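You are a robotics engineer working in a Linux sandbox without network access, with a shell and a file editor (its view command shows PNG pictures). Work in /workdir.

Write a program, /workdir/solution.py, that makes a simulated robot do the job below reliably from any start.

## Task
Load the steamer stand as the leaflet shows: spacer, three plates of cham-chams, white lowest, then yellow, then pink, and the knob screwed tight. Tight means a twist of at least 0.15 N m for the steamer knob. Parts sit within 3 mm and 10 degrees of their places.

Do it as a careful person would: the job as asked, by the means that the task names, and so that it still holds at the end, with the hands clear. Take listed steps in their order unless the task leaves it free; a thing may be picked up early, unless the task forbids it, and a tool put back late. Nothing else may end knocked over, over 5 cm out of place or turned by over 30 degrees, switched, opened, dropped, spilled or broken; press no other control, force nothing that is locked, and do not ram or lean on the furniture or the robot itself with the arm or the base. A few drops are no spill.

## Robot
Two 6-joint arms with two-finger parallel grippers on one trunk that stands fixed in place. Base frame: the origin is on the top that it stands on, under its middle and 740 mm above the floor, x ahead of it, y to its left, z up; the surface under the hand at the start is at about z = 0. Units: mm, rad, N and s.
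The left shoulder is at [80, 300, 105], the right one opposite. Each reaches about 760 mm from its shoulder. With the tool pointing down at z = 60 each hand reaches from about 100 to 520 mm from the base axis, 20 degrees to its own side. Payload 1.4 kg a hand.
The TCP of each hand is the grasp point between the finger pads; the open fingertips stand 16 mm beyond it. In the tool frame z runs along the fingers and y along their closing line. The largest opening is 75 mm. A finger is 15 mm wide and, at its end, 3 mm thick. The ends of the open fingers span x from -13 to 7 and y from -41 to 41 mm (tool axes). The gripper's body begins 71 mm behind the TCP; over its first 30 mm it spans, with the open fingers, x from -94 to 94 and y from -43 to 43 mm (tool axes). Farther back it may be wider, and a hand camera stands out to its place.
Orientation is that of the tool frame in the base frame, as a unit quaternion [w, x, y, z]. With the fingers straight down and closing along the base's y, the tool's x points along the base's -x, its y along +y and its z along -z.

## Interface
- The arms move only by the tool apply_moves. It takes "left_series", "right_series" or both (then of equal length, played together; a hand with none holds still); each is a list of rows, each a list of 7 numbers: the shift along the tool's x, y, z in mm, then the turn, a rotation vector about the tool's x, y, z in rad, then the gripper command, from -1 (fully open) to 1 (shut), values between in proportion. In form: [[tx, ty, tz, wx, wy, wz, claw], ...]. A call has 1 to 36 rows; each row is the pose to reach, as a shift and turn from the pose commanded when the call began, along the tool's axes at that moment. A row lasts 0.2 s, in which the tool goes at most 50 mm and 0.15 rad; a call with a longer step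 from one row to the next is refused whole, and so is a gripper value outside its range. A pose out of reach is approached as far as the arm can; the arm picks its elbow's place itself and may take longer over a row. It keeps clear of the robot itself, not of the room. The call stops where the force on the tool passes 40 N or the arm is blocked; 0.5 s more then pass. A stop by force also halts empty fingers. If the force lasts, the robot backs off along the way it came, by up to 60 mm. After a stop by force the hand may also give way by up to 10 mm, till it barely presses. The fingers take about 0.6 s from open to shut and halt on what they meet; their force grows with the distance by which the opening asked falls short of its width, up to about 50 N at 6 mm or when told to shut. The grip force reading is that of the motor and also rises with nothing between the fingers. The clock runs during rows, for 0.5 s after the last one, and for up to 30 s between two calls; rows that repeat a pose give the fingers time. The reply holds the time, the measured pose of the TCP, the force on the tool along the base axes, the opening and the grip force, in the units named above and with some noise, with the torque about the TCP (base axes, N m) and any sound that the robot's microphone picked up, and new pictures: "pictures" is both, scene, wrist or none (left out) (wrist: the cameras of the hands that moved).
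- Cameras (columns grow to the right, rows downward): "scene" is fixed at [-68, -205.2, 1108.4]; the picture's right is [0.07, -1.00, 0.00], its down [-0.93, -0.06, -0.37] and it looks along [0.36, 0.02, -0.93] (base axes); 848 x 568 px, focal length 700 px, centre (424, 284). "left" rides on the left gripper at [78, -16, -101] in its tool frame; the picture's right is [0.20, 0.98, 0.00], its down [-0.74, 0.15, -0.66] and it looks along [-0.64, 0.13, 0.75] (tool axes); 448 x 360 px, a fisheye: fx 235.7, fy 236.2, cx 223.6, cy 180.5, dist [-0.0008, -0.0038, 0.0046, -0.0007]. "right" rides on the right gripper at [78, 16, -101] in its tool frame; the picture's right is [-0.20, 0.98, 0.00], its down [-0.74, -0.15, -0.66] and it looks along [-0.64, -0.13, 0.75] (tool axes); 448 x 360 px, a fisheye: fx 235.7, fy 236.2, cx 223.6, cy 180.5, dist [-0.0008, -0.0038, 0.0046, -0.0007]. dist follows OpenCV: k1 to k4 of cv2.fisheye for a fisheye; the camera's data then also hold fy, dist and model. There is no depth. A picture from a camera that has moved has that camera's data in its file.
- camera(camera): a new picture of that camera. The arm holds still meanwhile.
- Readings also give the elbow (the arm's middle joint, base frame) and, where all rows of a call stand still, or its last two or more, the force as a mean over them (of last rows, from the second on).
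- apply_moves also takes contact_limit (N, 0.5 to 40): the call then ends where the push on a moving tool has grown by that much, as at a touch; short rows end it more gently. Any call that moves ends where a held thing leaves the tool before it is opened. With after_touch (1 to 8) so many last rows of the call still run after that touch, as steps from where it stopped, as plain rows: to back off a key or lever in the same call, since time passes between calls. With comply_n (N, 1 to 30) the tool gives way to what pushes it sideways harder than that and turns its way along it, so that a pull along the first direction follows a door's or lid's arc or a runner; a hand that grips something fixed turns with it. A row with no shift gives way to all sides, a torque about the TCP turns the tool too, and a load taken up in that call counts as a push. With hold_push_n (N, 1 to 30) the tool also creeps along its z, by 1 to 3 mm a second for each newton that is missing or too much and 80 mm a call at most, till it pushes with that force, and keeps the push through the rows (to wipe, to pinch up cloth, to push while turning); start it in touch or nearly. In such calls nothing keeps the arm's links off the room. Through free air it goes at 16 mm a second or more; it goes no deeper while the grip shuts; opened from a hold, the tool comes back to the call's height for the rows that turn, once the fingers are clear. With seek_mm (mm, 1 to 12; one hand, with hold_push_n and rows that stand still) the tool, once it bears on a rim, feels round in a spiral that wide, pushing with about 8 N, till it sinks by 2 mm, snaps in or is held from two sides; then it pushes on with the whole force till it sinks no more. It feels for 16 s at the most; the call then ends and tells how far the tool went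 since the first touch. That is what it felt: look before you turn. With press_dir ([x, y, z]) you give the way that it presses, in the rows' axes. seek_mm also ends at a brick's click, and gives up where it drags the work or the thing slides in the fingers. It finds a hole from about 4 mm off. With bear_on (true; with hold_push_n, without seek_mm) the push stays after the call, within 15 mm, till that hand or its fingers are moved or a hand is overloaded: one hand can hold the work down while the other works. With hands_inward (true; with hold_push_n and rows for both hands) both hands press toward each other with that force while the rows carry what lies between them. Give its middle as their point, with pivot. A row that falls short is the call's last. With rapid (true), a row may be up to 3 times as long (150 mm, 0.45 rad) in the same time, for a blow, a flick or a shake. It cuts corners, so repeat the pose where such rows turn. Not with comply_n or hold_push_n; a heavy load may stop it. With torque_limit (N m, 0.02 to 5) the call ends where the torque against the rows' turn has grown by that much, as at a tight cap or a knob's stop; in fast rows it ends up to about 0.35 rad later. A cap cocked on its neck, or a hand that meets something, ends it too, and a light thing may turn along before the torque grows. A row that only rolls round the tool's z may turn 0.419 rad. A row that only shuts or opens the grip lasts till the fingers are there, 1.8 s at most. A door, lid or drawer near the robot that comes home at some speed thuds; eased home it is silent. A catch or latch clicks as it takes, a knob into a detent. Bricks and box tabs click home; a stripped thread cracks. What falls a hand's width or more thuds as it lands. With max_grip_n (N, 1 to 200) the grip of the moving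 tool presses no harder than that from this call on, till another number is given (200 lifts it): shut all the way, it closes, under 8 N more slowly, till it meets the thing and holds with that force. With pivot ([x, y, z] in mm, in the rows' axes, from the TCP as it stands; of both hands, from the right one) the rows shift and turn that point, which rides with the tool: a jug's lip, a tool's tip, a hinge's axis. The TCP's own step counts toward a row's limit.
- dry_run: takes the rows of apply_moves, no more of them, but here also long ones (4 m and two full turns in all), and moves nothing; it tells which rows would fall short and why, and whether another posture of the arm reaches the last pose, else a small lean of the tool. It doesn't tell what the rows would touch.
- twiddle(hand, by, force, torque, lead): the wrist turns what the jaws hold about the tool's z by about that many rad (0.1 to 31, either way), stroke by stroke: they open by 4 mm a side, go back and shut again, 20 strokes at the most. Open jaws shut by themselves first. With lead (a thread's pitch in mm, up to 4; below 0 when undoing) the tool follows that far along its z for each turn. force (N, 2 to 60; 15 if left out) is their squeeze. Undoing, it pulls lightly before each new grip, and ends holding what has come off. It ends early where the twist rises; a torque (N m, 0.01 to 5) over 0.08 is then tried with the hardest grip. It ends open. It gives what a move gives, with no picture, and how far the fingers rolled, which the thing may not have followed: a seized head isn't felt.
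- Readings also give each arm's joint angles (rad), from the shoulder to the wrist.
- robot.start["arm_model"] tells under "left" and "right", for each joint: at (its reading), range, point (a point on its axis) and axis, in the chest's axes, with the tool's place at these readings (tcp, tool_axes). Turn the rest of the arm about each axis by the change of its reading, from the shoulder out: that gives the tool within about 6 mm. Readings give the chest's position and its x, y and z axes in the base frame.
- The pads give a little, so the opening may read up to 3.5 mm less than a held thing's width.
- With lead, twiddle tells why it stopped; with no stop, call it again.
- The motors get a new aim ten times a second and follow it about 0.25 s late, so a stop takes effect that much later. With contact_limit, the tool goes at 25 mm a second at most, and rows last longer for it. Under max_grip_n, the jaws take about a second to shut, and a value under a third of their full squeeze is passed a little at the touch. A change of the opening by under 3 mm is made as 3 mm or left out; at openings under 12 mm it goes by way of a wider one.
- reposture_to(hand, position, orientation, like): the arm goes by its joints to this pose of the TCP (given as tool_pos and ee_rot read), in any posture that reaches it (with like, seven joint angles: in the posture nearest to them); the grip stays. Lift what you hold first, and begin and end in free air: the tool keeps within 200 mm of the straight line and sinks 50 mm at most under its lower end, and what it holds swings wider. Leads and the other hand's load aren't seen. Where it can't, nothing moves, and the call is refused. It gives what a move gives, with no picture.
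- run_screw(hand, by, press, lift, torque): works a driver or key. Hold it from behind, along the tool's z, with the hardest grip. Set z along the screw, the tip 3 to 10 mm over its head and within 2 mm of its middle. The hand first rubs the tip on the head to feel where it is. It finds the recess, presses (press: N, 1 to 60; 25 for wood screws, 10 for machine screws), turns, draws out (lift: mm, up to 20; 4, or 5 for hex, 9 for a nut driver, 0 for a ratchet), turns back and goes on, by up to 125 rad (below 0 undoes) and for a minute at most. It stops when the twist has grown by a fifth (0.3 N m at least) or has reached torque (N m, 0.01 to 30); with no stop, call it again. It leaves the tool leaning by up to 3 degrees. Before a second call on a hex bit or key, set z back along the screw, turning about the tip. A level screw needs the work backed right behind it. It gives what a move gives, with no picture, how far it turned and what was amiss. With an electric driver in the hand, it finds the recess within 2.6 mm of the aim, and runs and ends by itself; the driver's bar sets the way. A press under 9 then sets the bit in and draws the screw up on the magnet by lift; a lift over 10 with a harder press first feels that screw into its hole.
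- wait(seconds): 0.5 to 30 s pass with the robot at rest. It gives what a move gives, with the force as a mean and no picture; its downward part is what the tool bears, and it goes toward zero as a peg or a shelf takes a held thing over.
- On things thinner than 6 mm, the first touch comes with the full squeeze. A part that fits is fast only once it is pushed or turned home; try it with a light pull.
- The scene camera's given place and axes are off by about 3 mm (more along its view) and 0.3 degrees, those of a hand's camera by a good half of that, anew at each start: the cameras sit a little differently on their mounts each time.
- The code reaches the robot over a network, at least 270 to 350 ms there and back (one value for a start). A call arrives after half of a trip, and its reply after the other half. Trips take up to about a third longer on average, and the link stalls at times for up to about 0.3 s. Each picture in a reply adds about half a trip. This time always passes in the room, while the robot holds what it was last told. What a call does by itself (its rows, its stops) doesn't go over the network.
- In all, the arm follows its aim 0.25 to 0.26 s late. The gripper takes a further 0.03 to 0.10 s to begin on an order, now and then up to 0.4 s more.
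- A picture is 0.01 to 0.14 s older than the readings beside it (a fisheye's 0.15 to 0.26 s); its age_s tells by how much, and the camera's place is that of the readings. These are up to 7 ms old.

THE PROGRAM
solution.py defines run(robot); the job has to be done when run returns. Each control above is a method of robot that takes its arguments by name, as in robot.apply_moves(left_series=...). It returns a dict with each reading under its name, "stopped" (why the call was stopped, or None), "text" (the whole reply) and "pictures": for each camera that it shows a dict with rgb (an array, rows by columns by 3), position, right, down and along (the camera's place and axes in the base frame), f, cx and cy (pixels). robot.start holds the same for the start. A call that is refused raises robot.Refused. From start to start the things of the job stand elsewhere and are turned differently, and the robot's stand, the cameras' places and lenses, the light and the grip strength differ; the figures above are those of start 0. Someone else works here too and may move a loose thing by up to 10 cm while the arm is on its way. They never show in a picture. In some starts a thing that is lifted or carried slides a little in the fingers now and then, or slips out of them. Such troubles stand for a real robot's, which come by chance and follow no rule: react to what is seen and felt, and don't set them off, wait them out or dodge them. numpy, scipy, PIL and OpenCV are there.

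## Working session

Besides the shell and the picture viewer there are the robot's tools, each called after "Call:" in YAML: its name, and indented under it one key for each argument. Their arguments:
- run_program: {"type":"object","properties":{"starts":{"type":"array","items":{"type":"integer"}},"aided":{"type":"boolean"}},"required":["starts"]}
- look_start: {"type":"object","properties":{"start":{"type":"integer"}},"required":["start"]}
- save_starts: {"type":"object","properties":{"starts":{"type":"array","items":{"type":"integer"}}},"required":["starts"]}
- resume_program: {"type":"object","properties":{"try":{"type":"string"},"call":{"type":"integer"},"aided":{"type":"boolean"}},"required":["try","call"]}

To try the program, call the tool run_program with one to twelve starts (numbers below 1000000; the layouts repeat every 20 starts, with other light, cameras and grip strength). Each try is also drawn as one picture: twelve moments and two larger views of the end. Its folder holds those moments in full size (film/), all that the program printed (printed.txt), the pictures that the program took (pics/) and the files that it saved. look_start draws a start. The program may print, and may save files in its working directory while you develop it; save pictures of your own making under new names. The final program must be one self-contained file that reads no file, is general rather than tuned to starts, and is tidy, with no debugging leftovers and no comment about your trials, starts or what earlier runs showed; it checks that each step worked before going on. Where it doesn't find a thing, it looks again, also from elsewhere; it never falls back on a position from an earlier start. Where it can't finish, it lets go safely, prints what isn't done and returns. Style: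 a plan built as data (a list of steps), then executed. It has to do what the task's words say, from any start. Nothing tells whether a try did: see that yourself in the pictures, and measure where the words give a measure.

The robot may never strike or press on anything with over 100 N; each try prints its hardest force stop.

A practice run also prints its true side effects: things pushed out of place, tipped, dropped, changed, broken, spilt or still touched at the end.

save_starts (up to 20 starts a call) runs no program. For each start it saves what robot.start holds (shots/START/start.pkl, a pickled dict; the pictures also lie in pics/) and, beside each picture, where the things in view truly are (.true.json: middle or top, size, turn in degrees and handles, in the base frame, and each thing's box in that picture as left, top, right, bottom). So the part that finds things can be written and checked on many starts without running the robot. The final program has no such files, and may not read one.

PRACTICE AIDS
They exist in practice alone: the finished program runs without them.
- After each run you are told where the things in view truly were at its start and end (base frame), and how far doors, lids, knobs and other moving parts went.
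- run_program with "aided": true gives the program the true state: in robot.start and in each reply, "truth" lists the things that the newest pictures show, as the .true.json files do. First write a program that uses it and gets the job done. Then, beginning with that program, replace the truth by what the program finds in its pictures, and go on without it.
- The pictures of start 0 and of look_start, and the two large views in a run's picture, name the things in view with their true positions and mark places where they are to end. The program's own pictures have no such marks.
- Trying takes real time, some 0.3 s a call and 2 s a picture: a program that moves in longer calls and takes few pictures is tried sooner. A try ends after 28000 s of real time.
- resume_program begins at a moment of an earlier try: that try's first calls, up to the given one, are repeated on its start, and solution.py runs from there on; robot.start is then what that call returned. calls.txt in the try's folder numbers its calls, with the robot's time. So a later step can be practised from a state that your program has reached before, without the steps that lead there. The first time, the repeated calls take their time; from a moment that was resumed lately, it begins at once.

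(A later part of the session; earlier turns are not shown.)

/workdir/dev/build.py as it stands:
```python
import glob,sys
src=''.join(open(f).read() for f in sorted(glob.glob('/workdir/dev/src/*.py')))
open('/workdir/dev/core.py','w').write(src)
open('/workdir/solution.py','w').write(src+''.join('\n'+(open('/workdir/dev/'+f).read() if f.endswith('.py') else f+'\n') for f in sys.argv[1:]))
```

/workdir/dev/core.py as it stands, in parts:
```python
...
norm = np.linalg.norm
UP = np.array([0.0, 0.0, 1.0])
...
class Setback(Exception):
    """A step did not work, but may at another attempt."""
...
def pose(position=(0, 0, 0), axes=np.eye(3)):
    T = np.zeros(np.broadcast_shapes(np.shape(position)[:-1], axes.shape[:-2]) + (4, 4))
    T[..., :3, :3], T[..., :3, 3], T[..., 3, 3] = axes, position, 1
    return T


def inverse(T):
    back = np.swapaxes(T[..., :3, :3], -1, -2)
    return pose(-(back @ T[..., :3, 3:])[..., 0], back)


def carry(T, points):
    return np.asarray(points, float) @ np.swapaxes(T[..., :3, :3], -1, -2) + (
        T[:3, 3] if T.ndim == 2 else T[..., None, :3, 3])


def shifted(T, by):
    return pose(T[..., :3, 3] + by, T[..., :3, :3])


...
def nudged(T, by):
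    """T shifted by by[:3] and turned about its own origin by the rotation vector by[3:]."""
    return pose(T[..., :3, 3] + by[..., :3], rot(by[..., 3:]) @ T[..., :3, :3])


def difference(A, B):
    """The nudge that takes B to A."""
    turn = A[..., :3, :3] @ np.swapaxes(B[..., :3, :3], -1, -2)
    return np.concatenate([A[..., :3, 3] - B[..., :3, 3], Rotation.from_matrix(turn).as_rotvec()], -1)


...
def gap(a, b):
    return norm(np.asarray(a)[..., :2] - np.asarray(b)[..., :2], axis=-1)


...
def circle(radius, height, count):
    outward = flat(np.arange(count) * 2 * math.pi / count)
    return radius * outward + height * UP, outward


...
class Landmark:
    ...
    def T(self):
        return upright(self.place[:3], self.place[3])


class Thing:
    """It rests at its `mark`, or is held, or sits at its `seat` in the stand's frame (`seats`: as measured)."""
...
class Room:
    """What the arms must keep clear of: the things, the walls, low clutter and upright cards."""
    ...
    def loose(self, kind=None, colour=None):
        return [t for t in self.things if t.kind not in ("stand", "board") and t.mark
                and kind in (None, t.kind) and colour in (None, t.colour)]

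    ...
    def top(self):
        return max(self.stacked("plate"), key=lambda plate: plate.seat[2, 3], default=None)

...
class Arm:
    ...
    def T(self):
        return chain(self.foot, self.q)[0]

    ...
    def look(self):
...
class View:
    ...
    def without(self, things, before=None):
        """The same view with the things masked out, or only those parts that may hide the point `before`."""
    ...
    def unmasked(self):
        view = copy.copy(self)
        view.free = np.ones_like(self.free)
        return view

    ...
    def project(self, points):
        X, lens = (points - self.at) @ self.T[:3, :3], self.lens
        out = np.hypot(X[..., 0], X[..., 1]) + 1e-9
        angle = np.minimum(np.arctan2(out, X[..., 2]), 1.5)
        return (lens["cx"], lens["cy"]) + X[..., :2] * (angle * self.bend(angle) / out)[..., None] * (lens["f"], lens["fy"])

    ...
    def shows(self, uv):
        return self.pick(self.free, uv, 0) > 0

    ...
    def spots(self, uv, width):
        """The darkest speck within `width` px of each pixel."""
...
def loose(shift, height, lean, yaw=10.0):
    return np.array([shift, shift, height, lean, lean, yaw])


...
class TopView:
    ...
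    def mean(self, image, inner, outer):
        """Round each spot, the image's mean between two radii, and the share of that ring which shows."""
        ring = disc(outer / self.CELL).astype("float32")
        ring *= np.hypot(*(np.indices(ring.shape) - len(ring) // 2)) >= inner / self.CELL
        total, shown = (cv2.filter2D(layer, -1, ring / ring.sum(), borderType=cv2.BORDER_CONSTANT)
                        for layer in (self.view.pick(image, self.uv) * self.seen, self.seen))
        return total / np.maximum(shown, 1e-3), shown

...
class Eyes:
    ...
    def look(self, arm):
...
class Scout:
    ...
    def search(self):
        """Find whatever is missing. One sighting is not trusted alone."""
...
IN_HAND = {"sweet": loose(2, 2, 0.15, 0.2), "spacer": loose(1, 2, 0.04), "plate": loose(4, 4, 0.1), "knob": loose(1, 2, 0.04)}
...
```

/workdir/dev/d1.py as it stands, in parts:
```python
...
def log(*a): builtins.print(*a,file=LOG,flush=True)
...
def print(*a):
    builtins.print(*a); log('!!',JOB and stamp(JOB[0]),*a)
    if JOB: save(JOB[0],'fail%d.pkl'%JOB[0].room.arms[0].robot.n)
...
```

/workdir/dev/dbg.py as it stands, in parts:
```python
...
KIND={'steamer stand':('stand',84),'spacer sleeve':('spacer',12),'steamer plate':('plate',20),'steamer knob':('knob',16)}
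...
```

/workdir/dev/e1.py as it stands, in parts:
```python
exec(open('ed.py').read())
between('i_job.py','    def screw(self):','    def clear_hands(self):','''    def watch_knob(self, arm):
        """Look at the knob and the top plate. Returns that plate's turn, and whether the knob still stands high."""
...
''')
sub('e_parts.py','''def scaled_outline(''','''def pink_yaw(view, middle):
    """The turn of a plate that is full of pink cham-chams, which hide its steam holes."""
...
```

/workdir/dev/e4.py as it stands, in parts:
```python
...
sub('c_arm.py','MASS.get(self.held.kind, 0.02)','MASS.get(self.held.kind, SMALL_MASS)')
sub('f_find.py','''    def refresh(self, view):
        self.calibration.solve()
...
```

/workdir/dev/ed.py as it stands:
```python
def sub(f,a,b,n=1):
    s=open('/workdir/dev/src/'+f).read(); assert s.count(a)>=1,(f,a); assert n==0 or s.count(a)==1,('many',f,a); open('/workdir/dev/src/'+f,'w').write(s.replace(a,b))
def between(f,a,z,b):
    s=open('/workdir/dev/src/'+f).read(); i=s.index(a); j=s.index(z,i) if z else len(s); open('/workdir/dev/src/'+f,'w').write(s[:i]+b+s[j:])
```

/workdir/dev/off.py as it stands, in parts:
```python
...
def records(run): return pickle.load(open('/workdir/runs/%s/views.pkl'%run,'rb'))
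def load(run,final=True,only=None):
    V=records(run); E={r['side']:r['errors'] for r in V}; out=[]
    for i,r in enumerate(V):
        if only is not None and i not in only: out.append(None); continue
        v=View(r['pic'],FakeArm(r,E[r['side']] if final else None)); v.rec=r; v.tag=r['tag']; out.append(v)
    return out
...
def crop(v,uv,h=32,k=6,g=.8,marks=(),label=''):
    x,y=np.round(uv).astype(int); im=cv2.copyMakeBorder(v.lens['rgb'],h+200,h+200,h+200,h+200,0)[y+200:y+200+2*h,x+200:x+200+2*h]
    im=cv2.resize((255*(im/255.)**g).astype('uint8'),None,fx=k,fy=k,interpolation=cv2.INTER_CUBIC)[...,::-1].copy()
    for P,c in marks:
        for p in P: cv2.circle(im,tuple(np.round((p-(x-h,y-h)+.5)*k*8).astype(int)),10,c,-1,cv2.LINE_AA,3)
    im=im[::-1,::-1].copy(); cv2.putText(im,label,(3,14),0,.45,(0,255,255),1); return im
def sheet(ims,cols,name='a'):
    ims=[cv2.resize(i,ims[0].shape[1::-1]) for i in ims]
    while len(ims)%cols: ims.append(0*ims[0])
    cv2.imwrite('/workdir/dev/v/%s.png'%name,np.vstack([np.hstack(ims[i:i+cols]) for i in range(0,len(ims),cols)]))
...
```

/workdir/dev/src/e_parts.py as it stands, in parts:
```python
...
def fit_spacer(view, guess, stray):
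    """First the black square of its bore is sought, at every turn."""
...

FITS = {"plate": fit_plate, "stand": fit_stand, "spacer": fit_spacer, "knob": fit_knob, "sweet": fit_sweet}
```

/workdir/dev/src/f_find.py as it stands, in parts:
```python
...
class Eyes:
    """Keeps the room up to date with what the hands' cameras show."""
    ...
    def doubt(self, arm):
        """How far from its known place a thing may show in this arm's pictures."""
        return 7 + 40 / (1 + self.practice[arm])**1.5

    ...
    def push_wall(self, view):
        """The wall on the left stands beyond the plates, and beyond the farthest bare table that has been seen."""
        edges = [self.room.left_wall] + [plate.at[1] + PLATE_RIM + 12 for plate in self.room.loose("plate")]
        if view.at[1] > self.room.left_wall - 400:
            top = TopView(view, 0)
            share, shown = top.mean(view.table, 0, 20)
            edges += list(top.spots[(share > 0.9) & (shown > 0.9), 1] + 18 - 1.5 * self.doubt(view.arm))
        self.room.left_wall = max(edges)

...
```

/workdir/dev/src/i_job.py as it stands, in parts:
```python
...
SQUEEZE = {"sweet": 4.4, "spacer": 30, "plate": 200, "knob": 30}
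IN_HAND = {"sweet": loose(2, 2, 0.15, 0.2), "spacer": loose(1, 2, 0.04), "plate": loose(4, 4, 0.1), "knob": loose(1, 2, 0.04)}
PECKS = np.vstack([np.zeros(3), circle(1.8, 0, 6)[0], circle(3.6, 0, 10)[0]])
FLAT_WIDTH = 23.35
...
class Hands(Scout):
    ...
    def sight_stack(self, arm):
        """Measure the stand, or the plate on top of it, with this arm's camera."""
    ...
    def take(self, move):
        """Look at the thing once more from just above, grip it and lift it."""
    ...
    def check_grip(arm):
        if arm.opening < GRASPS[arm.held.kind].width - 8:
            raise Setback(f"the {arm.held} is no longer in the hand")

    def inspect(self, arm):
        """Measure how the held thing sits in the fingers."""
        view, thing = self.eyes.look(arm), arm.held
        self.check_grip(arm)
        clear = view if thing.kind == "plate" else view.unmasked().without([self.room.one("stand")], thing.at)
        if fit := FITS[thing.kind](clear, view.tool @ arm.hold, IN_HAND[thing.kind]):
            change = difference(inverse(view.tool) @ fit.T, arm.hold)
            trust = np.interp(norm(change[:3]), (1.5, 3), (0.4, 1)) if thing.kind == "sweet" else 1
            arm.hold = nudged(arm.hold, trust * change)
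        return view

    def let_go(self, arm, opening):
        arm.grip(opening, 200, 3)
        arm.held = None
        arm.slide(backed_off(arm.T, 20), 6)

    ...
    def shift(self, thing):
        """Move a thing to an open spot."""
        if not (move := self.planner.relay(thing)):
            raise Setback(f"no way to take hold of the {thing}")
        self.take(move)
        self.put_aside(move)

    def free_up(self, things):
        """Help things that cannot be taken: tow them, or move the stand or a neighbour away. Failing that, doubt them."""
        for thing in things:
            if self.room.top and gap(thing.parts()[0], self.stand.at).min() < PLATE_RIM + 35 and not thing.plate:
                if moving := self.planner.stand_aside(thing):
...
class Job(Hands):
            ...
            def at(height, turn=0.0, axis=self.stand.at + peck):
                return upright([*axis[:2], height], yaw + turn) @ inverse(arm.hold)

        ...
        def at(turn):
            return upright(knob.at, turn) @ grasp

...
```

View /workdir/dev/v/a.png

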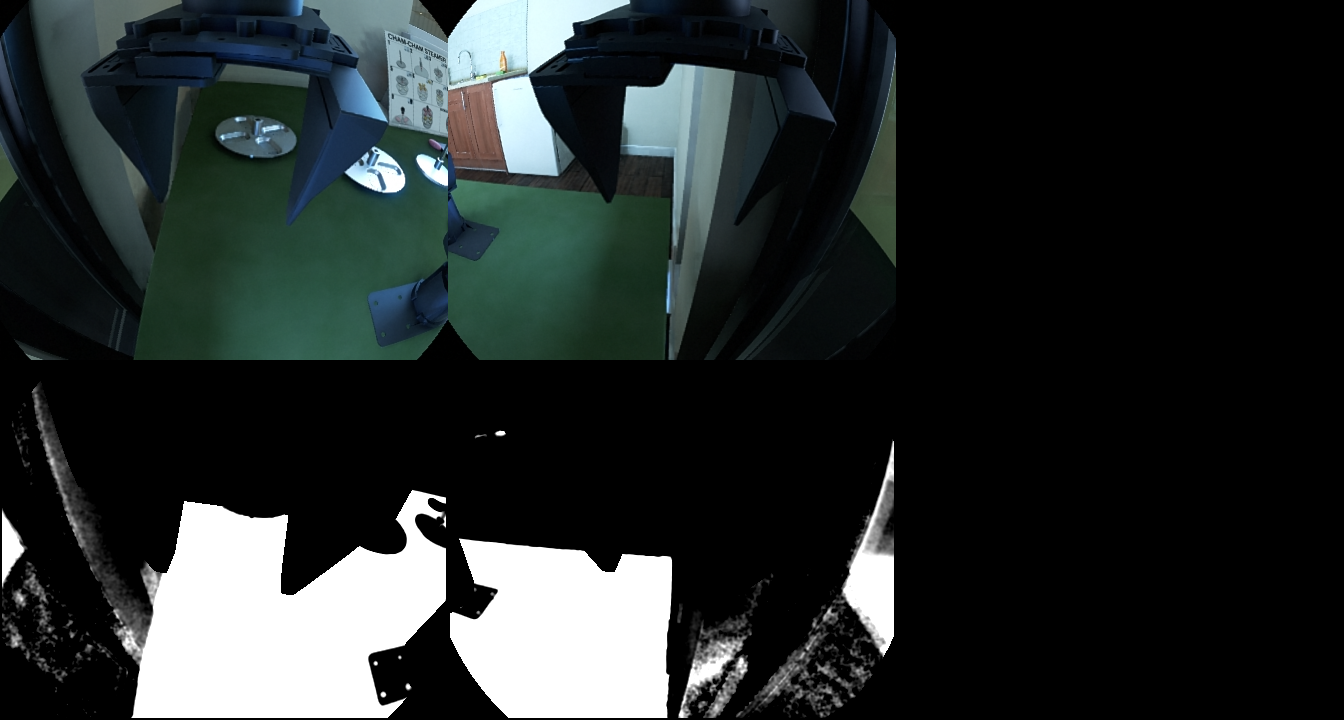

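```bash
cd /workdir/dev; cat > e2.py <<'E'
exec(open('ed.py').read())
sub('f_find.py','''        """The wall on the left stands beyond the plates, and beyond the farthest bare table that has been seen."""''',
'''        """The wall on the left stands beyond the plates, and beyond all green that joins on to the known table."""''')
sub('f_find.py','''            edges += list(top.spots[(share > 0.9) & (shown > 0.9), 1] + 18 - 1.5 * self.doubt(view.arm))
''','''            bare, y = (share > 0.9) & (shown > 0.9), top.spots[..., 1]
            joined = ndimage.binary_propagation(bare & (y < self.room.left_wall - 40), mask=bare)
            edges += list(y[joined] + 18 - 1.5 * self.doubt(view.arm))
''')
E
python3 e2.py; python3 build.py; cat > t108.py <<'E'
exec(open('off.py').read())
import glob,re
if 'wall' in sys.argv:
  for run in ['041_start%d'%s for s in (82,80,81,87,92,96,99)]+['038_start69','038_start70']:
    W=load(run,False,range(45)); room=Room(); room.arms=[]; eyes=Eyes(room); eyes.doubt=lambda arm:8; out=[]
    for v in W[:45]: eyes.push_wall(v); out.append(round(room.left_wall))
    print(run,sorted(set(out)))
n=0
for f in sorted(glob.glob('../runs/0[234][0-9]_start*/log.txt')):
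    kind=''
    for l in open(f):
        m=re.search(r'take \w+ (\w+)',l)
        if m: kind=m.group(1)
        m=re.search(r'(v\d+) in hand \[(.*?)\] (\S+) est \[(.*?)\] TRUE \[(.*?)\] y(\S+) t(\d+)',l)
        if m:
            d,e,t=(np.array(m.group(k).split(),float) for k in (2,4,5)); n+=1
            if not d.any() and kind not in('white','yellow','pink') or 4<norm(e-t)<40 or norm(d[:3])>4.5: print(f[8:19],m.group(1),kind,'chg',d.round().astype(int),m.group(3),'err',(e-t).astype(int),'t'+m.group(7))
print(n)
E
python3 t108.py wall
```

```text
041_start82 [649, 650, 656]
041_start80 [460]
041_start81 [724, 859]
041_start87 [420, 545, 548]
041_start92 [420, 617, 669, 808]
041_start96 [725, 856, 957]
041_start99 [420, 692, 943]
038_start69 [724, 763]
038_start70 [726, 851]
027_start22 v26 spacer chg [0 0 0 0 0 0] 17.8 err [-1 -1  0] t1
032_start22 v25 spacer chg [0 0 0 0 0 0] 17.8 err [-2 -2 -1] t0
035_start41 v41 spacer chg [ 3  0 -4 -2  0 -1] 18.0 err [ 1 -1  4] t1
036_start64 v26 spacer chg [ 0 -1 -1  1  0 -3] 17.9 err [-6 -8  1] t1
036_start64 v32 plate chg [0 0 0 6 0 6] 17.6 err [-6 -7  0] t1
036_start64 v36 white chg [ 0  0 -1  2  0  1] 23.7 err [-5 -6  1] t1
036_start64 v39 white chg [-1  0  1 -4 -5  4] 24.6 err [-5 -6 -1] t25
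036_start64 v43 white chg [-1  0  0 -2 -4  0] 24.6 err [-5 -6  0] t1
036_start64 v46 white chg [ 0  0  0  2 -1  0] 24.3 err [-5 -6  0] t1
036_start64 v49 white chg [ 1  0  1 -3 -4  1] 23.7 err [-5 -6  0] t0
036_start64 v52 white chg [ 0  0 -1  1  0  1] 23.7 err [-5 -6  0] t0
036_start64 v62 plate chg [0 0 0 0 0 0] 17.9 err [-4 -6 -1] t1
036_start64 v67 yellow chg [ 0  0 -1 -3 -1  1] 23.7 err [-5 -6  1] t1
036_start64 v71 yellow chg [-1  0  0 -4 -2  2] 23.7 err [-4 -5 -1] t0
036_start64 v75 yellow chg [ 0  0  0  7 -3  4] 24.6 err [-5 -5  1] t0
036_start64 v78 yellow chg [ 0  0  0  3 -2  0] 23.7 err [-6 -5  1] t0
036_start64 v81 yellow chg [ 0  0 -1 -1 -2  0] 24.3 err [-4 -6  0] t1
036_start64 v86 plate chg [1 0 1 6 0 6] 18.2 err [-5 -6  0] t1
036_start64 v90 pink chg [-1  0 -1 -1 -2  0] 23.7 err [-4 -6  0] t0
036_start64 v93 pink chg [-1  0  0  0  0  0] 24.3 err [-5 -5  1] t1
036_start64 v103 pink chg [ 1  0  1 -2 -1  2] 23.4 err [-5 -5  1] t0
036_start64 v106 pink chg [1 0 0 0 0 0] 23.7 err [-5 -6  0] t0
036_start65 v29 spacer chg [0 0 0 0 0 0] 18.0 err [-1 -3  1] t0
036_start65 v86 yellow chg [ 0 -1 -2  0  2  0] 24.6 err [ 0 -1  4] t12
036_start66 v27 spacer chg [0 0 0 0 0 0] 18.2 err [-2  0  0] t0
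036_start68 v27 spacer chg [0 0 0 0 0 0] 17.9 err [-1 -1  1] t1
038_start69 v107 pink chg [  0   0   1 -14  -4  -2] 22.8 err [ 3  3 -1] t45
038_start71 v30 spacer chg [0 0 0 0 0 0] 17.8 err [-2 -1  1] t1
038_start77 v30 spacer chg [0 0 0 0 0 0] 18.0 err [-1  0 -1] t0
038_start78 v31 spacer chg [0 0 0 0 0 0] 17.9 err [0 1 1] t1
038_start78 v40 plate chg [3 0 4 0 0 0] 17.7 err [-1  1  0] t1
038_start78 v73 plate chg [4 0 3 7 0 6] 17.7 err [-1  0  0] t1
041_start82 v26 spacer chg [0 0 0 0 0 0] 17.5 err [-4 -2 16] t7
041_start88 v30 spacer chg [0 0 0 0 0 0] 18.1 err [-1 -1  1] t0
041_start96 v25 spacer chg [0 0 0 0 0 0] 17.9 err [0 0 0] t0
633
```

```bash
cd /workdir/dev; cat > t109.py <<'E'
exec(open('off.py').read())
C=[('036_start65',29),('036_start66',27),('036_start68',27),('038_start71',30),('038_start77',30),('038_start78',31),('041_start88',30),('041_start96',25),('035_start41',41),('041_start82',26)]
ims=[]
for run,i in C:
    v=load(run,False,[i])[i]; hold=v.rec['held'][2]; T=v.tool@hold
    stand=[Thing('stand',t[2]) for t in v.rec['things'] if t[0]=='stand']
    clear=v.unmasked().without(stand,T[:3,3]); uv=v.project(carry(T,circle(9,24,28)[0]))
    fit=fit_spacer(clear,T,IN_HAND['spacer']); f2=fit_spacer(v.unmasked(),T,IN_HAND['spacer'])
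    print(run,clear.shows(uv).mean(),fit and fit.met,f2 and f2.met)
    ims.append(crop(v,v.project(carry(T,np.array([0,0,14.]))),40,3,marks=[(uv,(0,0,255))],label=run))
sheet(ims,5)
E
python3 t109.py
```

```text
036_start65 1.0 {'top': 15, 'bore': 11, 'side': 11} {'top': 15, 'bore': 11, 'side': 11}
036_start66 1.0 {'top': 18, 'bore': 10, 'side': 16} {'top': 18, 'bore': 10, 'side': 16}
036_start68 1.0 None None
038_start71 1.0 None None
038_start77 1.0 None None
038_start78 1.0 {'top': 18, 'bore': 11, 'side': 9} {'top': 18, 'bore': 11, 'side': 9}
041_start88 1.0 None None
041_start96 1.0 None None
035_start41 1.0 {'top': 26, 'bore': 17, 'side': 19} {'top': 26, 'bore': 17, 'side': 19}
041_start82 1.0 None None
```

View /workdir/dev/v/a.png

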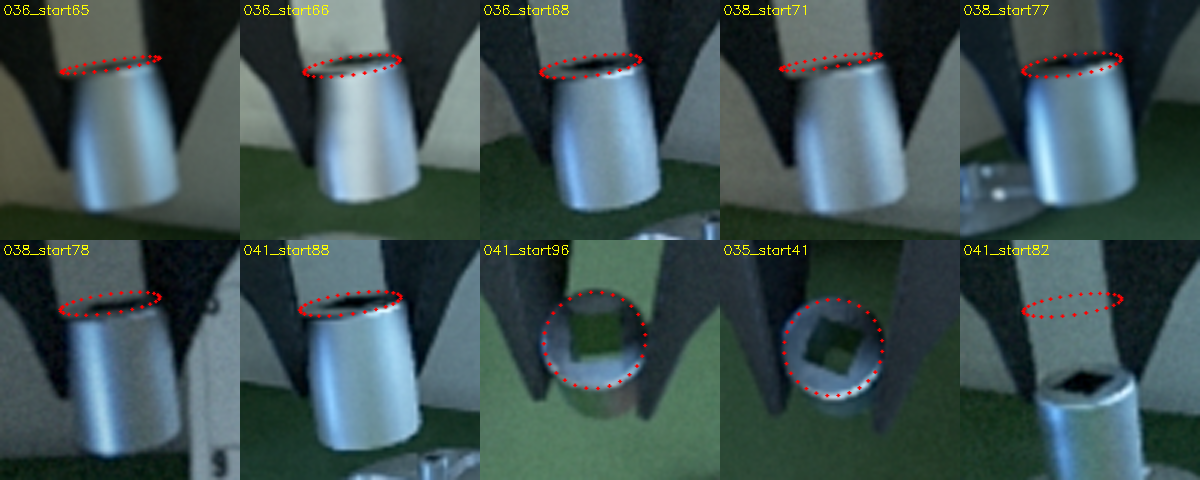

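```bash
cd /workdir/dev; cat > t110.py <<'E'
import glob,re,collections
N=collections.Counter()
for f in sorted(glob.glob('../runs/0[234][0-9]_start*/log.txt')):
    kind=''; L=open(f).read().split('\n')
    if not L[0].startswith('== 0'): continue
    for n,l in enumerate(L):
        m=re.search(r'\[(\d+) v\d+ t(\d+)\] take \w+ (\w+)',l)
        if m: kind=m.group(3); c=int(m.group(1)); k=kind if kind in('spacer','plate','knob') else 'sweet'; N[k]+=1; since=n
        if 'left the tool' in l or 'no longer in the hand' in l:
            print(f[8:19],kind,'calls after take',int(re.search(r'\[(\d+)',l).group(1))-c,re.search(r'row \d+|no longer',l).group(0),'thud' in l,'|',' '.join(x.split()[0] if 'in hand' not in x else 'inspect' for x in L[since+1:n]))
print(N)
E
python3 t110.py
```

```text
027_start20 white calls after take 9 row 6 False | down
027_start20 white calls after take 12 row 13 False | down opening
032_start32 plate calls after take 10 row 7 False | down opening
032_start32 yellow calls after take 7 row 6 False | down
032_start32 yellow calls after take 8 row 8 False | down opening
035_start56 yellow calls after take 11 row 11 True | down opening
036_start62 white calls after take 9 row 6 False | down
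036_start62 pink calls after take 12 row 10 True | down opening
036_start63 plate calls after take 10 row 6 False | down
036_start63 pink calls after take 14 row 5 False | down
036_start67 white calls after take 11 row 6 False | down
036_start67 white calls after take 10 row 6 False | down
038_start78 white calls after take 11 row 14 False | down opening
041_start80 yellow calls after take 9 row 6 False | down
041_start82 spacer calls after take 14 row 5 True | down opening [70 inspect
041_start96 yellow calls after take 9 row 6 False | down
041_start96 yellow calls after take 8 row 6 False | down opening
041_start99 yellow calls after take 10 row 6 False | down
Counter({'sweet': 558, 'plate': 87, 'spacer': 55, 'knob': 37})
```

```bash
cd /workdir/dev; sed -n '84,111p;142,250p' src/h_choose.py; grep -n "^def " src/a_kin.py | cut -c1-70 | tr '\n' ' '; grep -n "def hand_axes" -A6 src/a_kin.py;  grep -n "def yaw_of" -A4 src/a_kin.py
```

```text
class Planner:
    """Weighs the ways to get one of some things to one of some goals, directly or by a stop on the table."""

    SPOTS = grid(np.arange(130, 521, 26), np.arange(-520, 700, 26), [0])
    SAMPLE = np.unique(np.geomspace(1, 600, 48).astype(int)) - 1

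    def __init__(self, room, scout):
        self.room, self.scout = room, scout

    def into_pockets(self, arm, goals):
        """For each goal and grasp of a cham-cham, the cost of setting it down there."""
        grasps, level = GRASPS["sweet"], self.room.top.at[2] + PLATE_TOP
        T = landing(goals[:, None] @ grasps.poses, grasps.width, level).reshape(-1, 4, 4)
        return effort(arm, T, grasps.width + LETTING_GO).reshape(len(goals), -1)

    def onto_rod(self, arm, goals, kind):
        """The same for a part that goes on the rod. It should go far down, and be free to turn."""
        grasps = GRASPS[kind]
        T = (goals[:, None] @ grasps.poses).reshape(-1, 4, 4)
        cost = effort(arm, T, grasps.width + LETTING_GO, (), OVER_THE_ROD - ON_THE_ROD, grasps.width + LETTING_GO)
        for turn in rad([-45, -30, 30, 45]) * (0.3 if kind == "plate" else 1):
            cost += np.minimum(strain(arm, pose(T[:, :3, 3], spin(2, turn) @ T[:, :3, :3]) - pose(20 * UP) + pose()), 4) / 2
        for depth in np.arange(20, ON_THE_ROD - self.room.next_seat, 20):
            alive = np.flatnonzero(np.isfinite(cost))
            q = arm.reach(shifted(T[alive], -depth * UP))
            cost[alive] += 0.8 * (arm.clearance(q, grasps.width + LETTING_GO, self.room.stacked("plate")) < 2)
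        return cost.reshape(len(goals), -1)

    def best(self, things, goals, onward):
        """The next move. `onward` gives, for each arm, the cost of each goal and grasp."""
        grasps, moves = GRASPS[things[0].kind], []
        for thing in things:
            for arm, costs in onward.items():
                if not (thing.askew or thing.roll) and np.isfinite(costs).any():
                    total = costs + self.picks(arm, thing, grasps)
                    goal, k = np.unravel_index(total.argmin(), total.shape)
                    moves.append(Move(total.min(), arm, thing, grasps.poses[k], *grasps[2:], goals[goal], False))
        least = min(costs.min() for costs in onward.values())
        if min((move.cost for move in moves), default=np.inf) > least + 5:
            later = [(costs.min(0)[k] + grasps.costs[k], arm, k) for arm, costs in onward.items()
                     for k in np.argsort(costs.min(0) + grasps.costs)[:5]]
            moves += [move._replace(cost=move.cost + 3) for thing in things if (move := self.relay(thing, later))]
        return min((move for move in moves if np.isfinite(move.cost)), key=lambda move: move.cost, default=None)

    def free_spots(self, thing):
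        """Poses in which the thing could lie in the open, on the board or among the parts."""
        room, size = self.room, 24 if thing.kind == "sweet" else CYLINDERS[thing.kind][0][0]
        spots, off = self.SPOTS.copy(), room.off_board(self.SPOTS)
        free = (np.abs(off) > size + 12) & (gap(spots, room.one("stand").at) > size + 125)
        free &= np.min([gap(spots, foot) for foot in FOOT.values()], 0) > size + 120
        free &= (off < 0) | (gap(spots[:, None], room.found_at).min(1) < 110)
        for other in room.things:
            if other is not thing and other.kind != "board":
                free &= other.distance(spots + other.at[2] * UP + 4 * UP) > size + 22
        ring = spots[:, None] + np.vstack([np.zeros(3), circle(size + 25, 0, 12)[0]])
        free &= ((room.heights[room.cells(ring)] == 0) & (room.to_cards[room.cells(ring)] > 30)
                 & (ring[..., 1] < room.left_wall - 30)).all(1)
        spots[:, 2] = BOARD_TOP * (off < 0) + SWEET_HALVES[2] * (thing.kind == "sweet")
        return upright(spots[free, None], rad(np.arange(0, 360, 15))).reshape(-1, 4, 4)

    def relay(self, thing, later=None):
        """A move to a free spot, where one of the `later` grasps (cost, arm, index) is easy. A roll is undone."""
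        spots, usual = self.free_spots(thing), GRASPS[thing.kind]
        if later is None:
            later = [(0, arm, k) for arm in self.scout.arms for k in np.argsort(usual.costs)[:2]]
        later = [entry for entry in later if np.isfinite(entry[0])]
        if not later or not len(spots):
            return None
        second = np.array([cost + strain(arm, spots @ usual.poses[k]) for cost, arm, k in later])
        ways = [(usual, 0.0, 8 * bool(thing.roll))]
        if thing.kind == "sweet":
            ways += [(BY_THE_ENDS, 0.85 * thing.roll, 0)] + [(grasps, 0.0, 0) for grasps in MAKESHIFTS]
        moves = []
        for grasps, roll, penalty in ways:
            for arm in self.scout.arms:
                if any(move.cost < grasps.costs.min() + penalty for move in moves):
                    continue
                after = pose((0, 0, 0), spin(0, -roll)) @ grasps.poses
                lean = np.arccos(-after[:, 2, 2])
                picks = self.picks(arm, thing, grasps) + penalty + np.where(lean < rad(52), 2.5 * lean**2 * bool(roll), np.inf)
                for k in [k for k in np.argsort(picks)[:5] if np.isfinite(picks[k])]:
                    order = np.argsort(second.min(0) + strain(arm, spots @ after[k]) + gap(spots[:, :3, 3], thing.at) / 300)
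                    near = order[self.SAMPLE[self.SAMPLE < len(order)]]
                    T = landing(spots[near] @ after[k], grasps.width, spots[near, 2, 3] // BOARD_TOP * BOARD_TOP)
                    cost = picks[k] + effort(arm, T, grasps.width + LETTING_GO, [thing]) + gap(T[:, :3, 3], thing.at) / 300
                    for way, (onward, taker, g) in enumerate(later):
                        if (served := (second[:, near].argmin(0) == way) & np.isfinite(cost)).any():
                            cost[served] += onward + effort(taker, spots[near[served]] @ usual.poses[g], usual.opening, [thing])
                    goal = spots[near[cost.argmin()]] @ pose((0, 0, 0), spin(0, -roll))
                    moves.append(Move(cost.min(), arm, thing, grasps.poses[k], *grasps[2:], goal, True))
        return min((move for move in moves if np.isfinite(move.cost)), key=lambda move: move.cost, default=None)

    def tow(self, plate):
        """An arm, a pose with its shut fingers in a pocket, and a shift that brings the plate nearer to it."""
        offers, others = [], [thing for thing in self.room.things if thing is not plate]
        for arm in self.scout.arms:
            toward = bearing(arm, plate.at)
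            pocket, heading, tilt = grid(yaw_of(plate.T) + QUARTER * np.arange(4), rad([-15, 0, 15]), rad([30, 36, 42, 48])).T
            axes = hand_axes(toward + heading, tilt)
            T = pose(plate.at + 56 * flat(pocket) + POCKET_FLOOR * UP - axes @ (FINGERTIPS[-1] * (1, 0, 1)), axes)
            cost = effort(arm, T, 1, [plate]) + 9 * np.abs(wrap(pocket - toward + math.pi))
            for turn, length in grid(rad(np.arange(-45, 46, 15)), (70, 100, 130)):
                shift = -length * flat(toward + turn)
                way = plate.at + np.linspace(0.2, 1, 5)[:, None] * shift + 5 * UP
                if min(thing.distance(way).min() for thing in others) > PLATE_RIM + 3:
                    total = cost + effort(arm, shifted(T, shift), 1, [plate]) + gap(way[-1], FOOT[arm.side]) / 20
                    offers.append((total.min(), arm, T[total.argmin()], shift))
        return cheapest(offers)

    def stand_aside(self, thing):
        """An arm, a pose with its fingertips at the stud, and a shift that takes the stand away from the thing."""
        room, stand, offers = self.room, self.room.one("stand"), []
        away = math.atan2(*(stand.at - thing.at)[1::-1])
        for turn, length in grid(rad(np.arange(-75, 76, 15)), (25, 45)):
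            shift = length * flat(away + turn)
            rim = stand.at + shift + circle(BASE_RIM + 4, 0, 24)[0]
            near = [other.distance(stand.at + shift + 8 * UP) for other in room.loose() if other is not thing]
            if min(near + [room.off_board(rim).min() + BASE_RIM]) < BASE_RIM + 4 or room.heights[room.cells(rim)].any():
                continue
            crowding = sum(np.maximum(PLATE_RIM + 35 - np.array(near), 0)) / 8 - gap(stand.at + shift, thing.at) / 4
            for arm in self.scout.arms:
                heading, tilt = grid(rad(np.arange(-60, 61, 30)), rad([15, 25, 35])).T
                axes = hand_axes(bearing(arm, stand.at) + heading, tilt)
                T = pose(stand.at + (STUD_TOP - 2) * UP - 11 * axes[:, :, 2], axes)
                cost = crowding + effort(arm, T, PEEPING, [stand]) + strain(arm, shifted(T, shift)) + np.abs(heading)
                offers.append((cost.min(), arm, T[cost.argmin()], shift))
        return cheapest(offers)

    def rid(self, arm):
        """A move that puts down what the arm holds."""
        thing, grasp, spots = arm.held, inverse(arm.hold), self.free_spots(arm.held)
        spots = spots[np.argsort(strain(arm, spots @ grasp) + gap(spots[:, :3, 3], arm.T[:3, 3]) / 300)[:200]]
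        T = landing(spots @ grasp, arm.opening, spots[:, 2, 3] // BOARD_TOP * BOARD_TOP)
        cost = effort(arm, T, arm.opening + LETTING_GO) + np.arange(len(T)) / 200
        if not np.isfinite(cost).any():
            raise Stuck(f"there is nowhere to put the {thing} down")
        return Move(cost.min(), arm, thing, grasp, arm.opening, None, spots[cost.argmin()], True)
28:def rot(vector): 32:def spin(axis, angle): 42:def pose(position=(0, 0, 0), axes=np.eye(3)): 48:def inverse(T): 53:def carry(T, points): 58:def shifted(T, by): 62:def upright(position, yaw=0.0): 66:def nudged(T, by): 71:def difference(A, B): 77:def yaw_of(T): 81:def lean_of(T): 85:def wrap(angle, period=2 * math.pi): 89:def flat(angle): 93:def unit(vectors): 97:def gap(a, b): 101:def grid(*values): 105:def circle(radius, height, count): 110:def hand_axes(heading, tilt, bank=0.0): 126:def chain(foot, q): 138:def joints_for(foot, T): 156:def gravity_torques(q, load): 165:def levers(point, places, axes): 170:def hand_spheres(side, opening): 185:def arm_spheres(foot, q, spheres): 193:def outside(across, along): 198:def from_segment(points, a, b): 203:def from_foot(points, side): 110:def hand_axes(heading, tilt, bank=0.0):
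111-    """Fingers down, tipped toward `heading` by `tilt`; the closing line dips by `bank`."""
112-    return spin(2, heading) @ spin(0, bank) @ spin(1, -tilt) @ np.diag([-1.0, 1.0, -1.0])
113-
114-
115-# ---------------------------------------------------------------- the arm's geometry
116-
77:def yaw_of(T):
78-    return np.arctan2(T[..., 1, 0], T[..., 0, 0])
79-
80-
81-def lean_of(T):
```

```bash
cd /workdir/dev; cat > e3.py <<'E'
exec(open('ed.py').read())
between('i_job.py','    def inspect(self, arm):','    def let_go(','''    def inspect(self, arm):
        """Measure how the held thing sits in the fingers."""
        view, thing = self.eyes.look(arm), arm.held
        self.check_grip(arm)
        clear = view if thing.kind == "plate" else view.unmasked().without([self.stand], thing.at)
        if fit := fit_held(clear, thing.kind, view.tool @ arm.hold):
            change = difference(inverse(view.tool) @ fit.T, arm.hold)
            trust = np.interp(norm(change[:3]), (1.5, 3), (0.4, 1)) if thing.kind == "sweet" else 1
            arm.hold = nudged(arm.hold, trust * change)
        return view

''')
sub('i_job.py','''IN_HAND = {"sweet": loose(2, 2, 0.15, 0.2), "spacer": loose(1, 2, 0.04), "plate": loose(4, 4, 0.1), "knob": loose(1, 2, 0.04)}
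''','')
sub('e_parts.py','''"knob": fit_knob, "sweet": fit_sweet}
''','''"knob": fit_knob, "sweet": fit_sweet}
IN_HAND = {"sweet": loose(2, 2, 0.15, 0.2), "spacer": loose(1, 2, 0.04), "plate": loose(4, 4, 0.1), "knob": loose(1, 2, 0.04)}


def fit_held(view, kind, T):
    """A thing that was gripped at T. A tall one may have slid a good way down the fingers."""
    best = FITS[kind](view, T, IN_HAND[kind])
    for slid in (6, 12, 18) * (kind != "sweet"):
        fit = FITS[kind](view, shifted(T, -slid * UP), np.maximum(IN_HAND[kind], loose(3, 3, 0.1, 0)))
        if fit and fit.plain and not (best and best.score > 0.85 * fit.score):
            best = fit
    return best
''')
sub('i_job.py','''        self.take(move)
        if kind != "plate":
            self.sight_stack(arm)
''','''        self.take(move)
        self.inspect(arm)
        if norm((move.grasp @ arm.hold)[:3, 3]) > 8:
            raise Setback(f"the {kind} has slid in the fingers")
        if kind != "plate":
            self.sight_stack(arm)
''')
E
python3 e3.py; python3 build.py; cat > t111.py <<'E'
exec(open('off.py').read())
import glob
n=0
for d in sorted(glob.glob('../runs/0[34][0-9]_start*/state1.pkl')):
    run=d.split('/')[2]
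    if run<'035': continue
    try: V=records(run)
    except Exception: continue
    I=[i for i,r in enumerate(V) if r['held'] and r['held'][0]!='sweet' and r['tag'].endswith(('inspect','sight_stack'))]; W=load(run,False,I)
    for i in I:
        v=W[i]; kind,_,hold=v.rec['held']; T=v.tool@hold
        clear=v if kind=='plate' else v.unmasked().without([Thing('stand',t[2]) for t in v.rec['things'] if t[0]=='stand'],T[:3,3])
        fit=fit_held(clear,kind,T); n+=1
        if fit and norm(fit.at-T[:3,3])>4: print(run,i,kind,v.tag,(fit.at-T[:3,3]).round(1),'lean %.0f'%np.degrees(math.acos(min(1,fit.T[2,2]))),fit.met,[(t['centre'],t['tilt']) for t in v.rec['truth'] if KIND.get(t['name'],[0])[0]==kind and gap(t['centre'],fit.at)<20],fit.at.round())
print(n)
E
time python3 t111.py
```

```text
035_start41 41 spacer g/inspect [-0.5 -0.5  4. ] lean 2 {'top': 26, 'bore': 17, 'side': 19} [([207.0, 314.0, 59.0], 1)] [208. 313.  50.]
035_start56 32 spacer g/inspect [-0.1  0.1  4.5] lean 2 {'top': 22, 'bore': 20, 'side': 12} [([181.0, 208.0, 59.0], 0)] [181. 208.  52.]
038_start78 40 plate g/inspect [ 0.4  0.  -4.9] lean 1 {'rim': 94, 'dots': 44} [([368.0, -120.0, 201.0], 1)] [ 367. -119.  181.]
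038_start78 73 plate g/inspect [ 0.  -0.1 -4.7] lean 1 {'rim': 80} [([369.0, -119.0, 55.0], 2), ([367.0, -118.0, 197.0], 1)] [ 366. -118.  177.]
041_start82 25 spacer g/sight_stack [ -0.8   2.  -15.5] lean 2 {'top': 22, 'bore': 20, 'side': 17} [([383.0, 15.0, 83.0], 3)] [383.  15.  71.]
227
real	0m22.394s
user	0m20.438s
sys	0m1.745s
```

```bash
cd /workdir/dev; cat > t112.py <<'E'
exec(open('off.py').read())
W=load('041_start82',False,[24,25,26])
for i in (24,25,26):
    v=W[i]; T=v.tool@v.rec['held'][2]; t=[t for t in v.rec['truth'] if 'sleeve' in t['name']][0]
    print(i,'slid in tool frame',carry(inverse(v.tool),np.array(t['centre'])+(-1,-2,0))-carry(v.rec['held'][2],12*UP), 'gravity',-v.tool[2,:3])
    for slid in (6,12,18):
        fit=fit_spacer(v.unmasked(),shifted(T,-slid*UP),loose(3,3,.1)); print('  ',slid,fit and (fit.met,fit.plain,(fit.at-T[:3,3]).round(),round(fit.score)))
        fit=fit_spacer(v.unmasked(),T@pose(-slid*UP),loose(3,3,.1)); print('  a',slid,fit and (fit.met,fit.plain,(fit.at-T[:3,3]).round(),round(fit.score)))
E
python3 t112.py
```

```text
24 slid in tool frame [ 8.67 -1.32 13.81] gravity [0.34 0.   0.94]
   6 None
  a 6 None
   12 ({'top': 21, 'bore': 20, 'side': 15}, False, array([ -0.,  -2., -15.]), 47)
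  a 12 ({'top': 22, 'bore': 20, 'side': 9}, True, array([ -4.,  -3., -13.]), 43)
   18 ({'top': 21, 'bore': 20, 'side': 15}, False, array([  0.,  -2., -16.]), 47)
  a 18 ({'top': 20, 'bore': 20, 'side': 15}, False, array([ -1.,  -2., -15.]), 46)
25 slid in tool frame [ 8.53  1.14 13.26] gravity [0.5  0.   0.87]
   6 None
  a 6 None
   12 ({'top': 22, 'bore': 20, 'side': 17}, True, array([ -1.,   2., -15.]), 54)
  a 12 ({'top': 22, 'bore': 20, 'side': 17}, True, array([ -1.,   2., -15.]), 55)
   18 ({'top': 23, 'bore': 20, 'side': 18}, True, array([ -1.,   2., -16.]), 55)
  a 18 ({'top': 22, 'bore': 20, 'side': 17}, True, array([ -1.,   2., -15.]), 54)
26 slid in tool frame [ 8.91 -2.32 13.64] gravity [0.64 0.01 0.77]
   6 None
  a 6 None
   12 ({'top': 19, 'bore': 20, 'side': 12}, False, array([ -1.,  -1., -14.]), 44)
  a 12 ({'top': 19, 'bore': 20, 'side': 13}, False, array([ -0.,  -1., -14.]), 43)
   18 ({'top': 20, 'bore': 20, 'side': 12}, False, array([  0.,  -1., -14.]), 43)
  a 18 ({'top': 21, 'bore': 20, 'side': 12}, False, array([  0.,  -0., -14.]), 45)
```

```bash
cd /workdir/dev; ls; wc -l src/*
```

```text
__pycache__
a_kin_old.py
alltruth.pkl
base0.py
base1.py
base2.py
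build.py
cal11.pkl
cal5.pkl
cal6.pkl
chamset.pkl
core.py
d1.py
d2.py
d5.py
dbg.py
e1.py
e2.py
e3.py
e4.py
e5.py
e6.py
e7.py
ed.py
fake.py
geo.py
hues.pkl
kin.py
log.txt
mont.py
o1.txt
o2.txt
off.py
p1.pkl
p2.pkl
pk.py
pl.npy
s1.py
s78.pkl
src
src_bak1
src_bak2
src_bak3
src_bak4
src_bak5
src_bak6
src_bak7
src_bak8
src_bak9
sumr.sh
sv5.pkl
sv6.pkl
t1.py
t10.py
t100.py
t101.py
t102.py
t103.py
t104.py
t105.py
t106.py
t107.py
t108.py
t109.py
t11.py
t110.py
t111.py
t112.py
t12.py
t13.py
t14.py
t15.py
t16.py
t17.py
t18.py
t19.py
t2.py
t20.py
t21.py
t22.py
t23.py
t24.py
t25.py
t26.py
t27.py
t28.py
t29.py
t3.py
t30.py
t31.py
t32.py
t33.py
t34.py
t35.py
t36.py
t37.py
t38.py
t39.py
t4.py
t40.py
t41.py
t42.py
t43.py
t44.py
t45.py
t46.py
t47.py
t48.py
t49.py
t5.py
t50.py
t51.py
t52.py
t53.py
t54.py
t55.py
t56.py
t57.py
t58.py
t59.py
t6.py
t60.py
t61.py
t62.py
t63.py
t64.py
t65.py
t66.py
t67.py
t68.py
t69.py
t7.py
t70.py
t71.py
t72.py
t73.py
t74.py
t75.py
t76.py
t77.py
t78.py
t79.py
t8.py
t80.py
t81.py
t82.py
t83.py
t84.py
t85.py
t86.py
t87.py
t88.py
t89.py
t9.py
t90.py
t91.py
t92.py
t93.py
t94.py
topset.py
v
vis0.py
vm.py
x0.py
x1.py
x10.py
x2.py
x3.py
x4.py
x5.py
x6.py
x7.py
x8.py
x9.py
   206 src/a_kin.py
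   199 src/b_room.py
   358 src/c_arm.py
   206 src/d_view.py
   249 src/e_parts.py
   294 src/f_find.py
   198 src/g_survey.py
   250 src/h_choose.py
   425 src/i_job.py
    43 src/z_run.py
  2428 total
```

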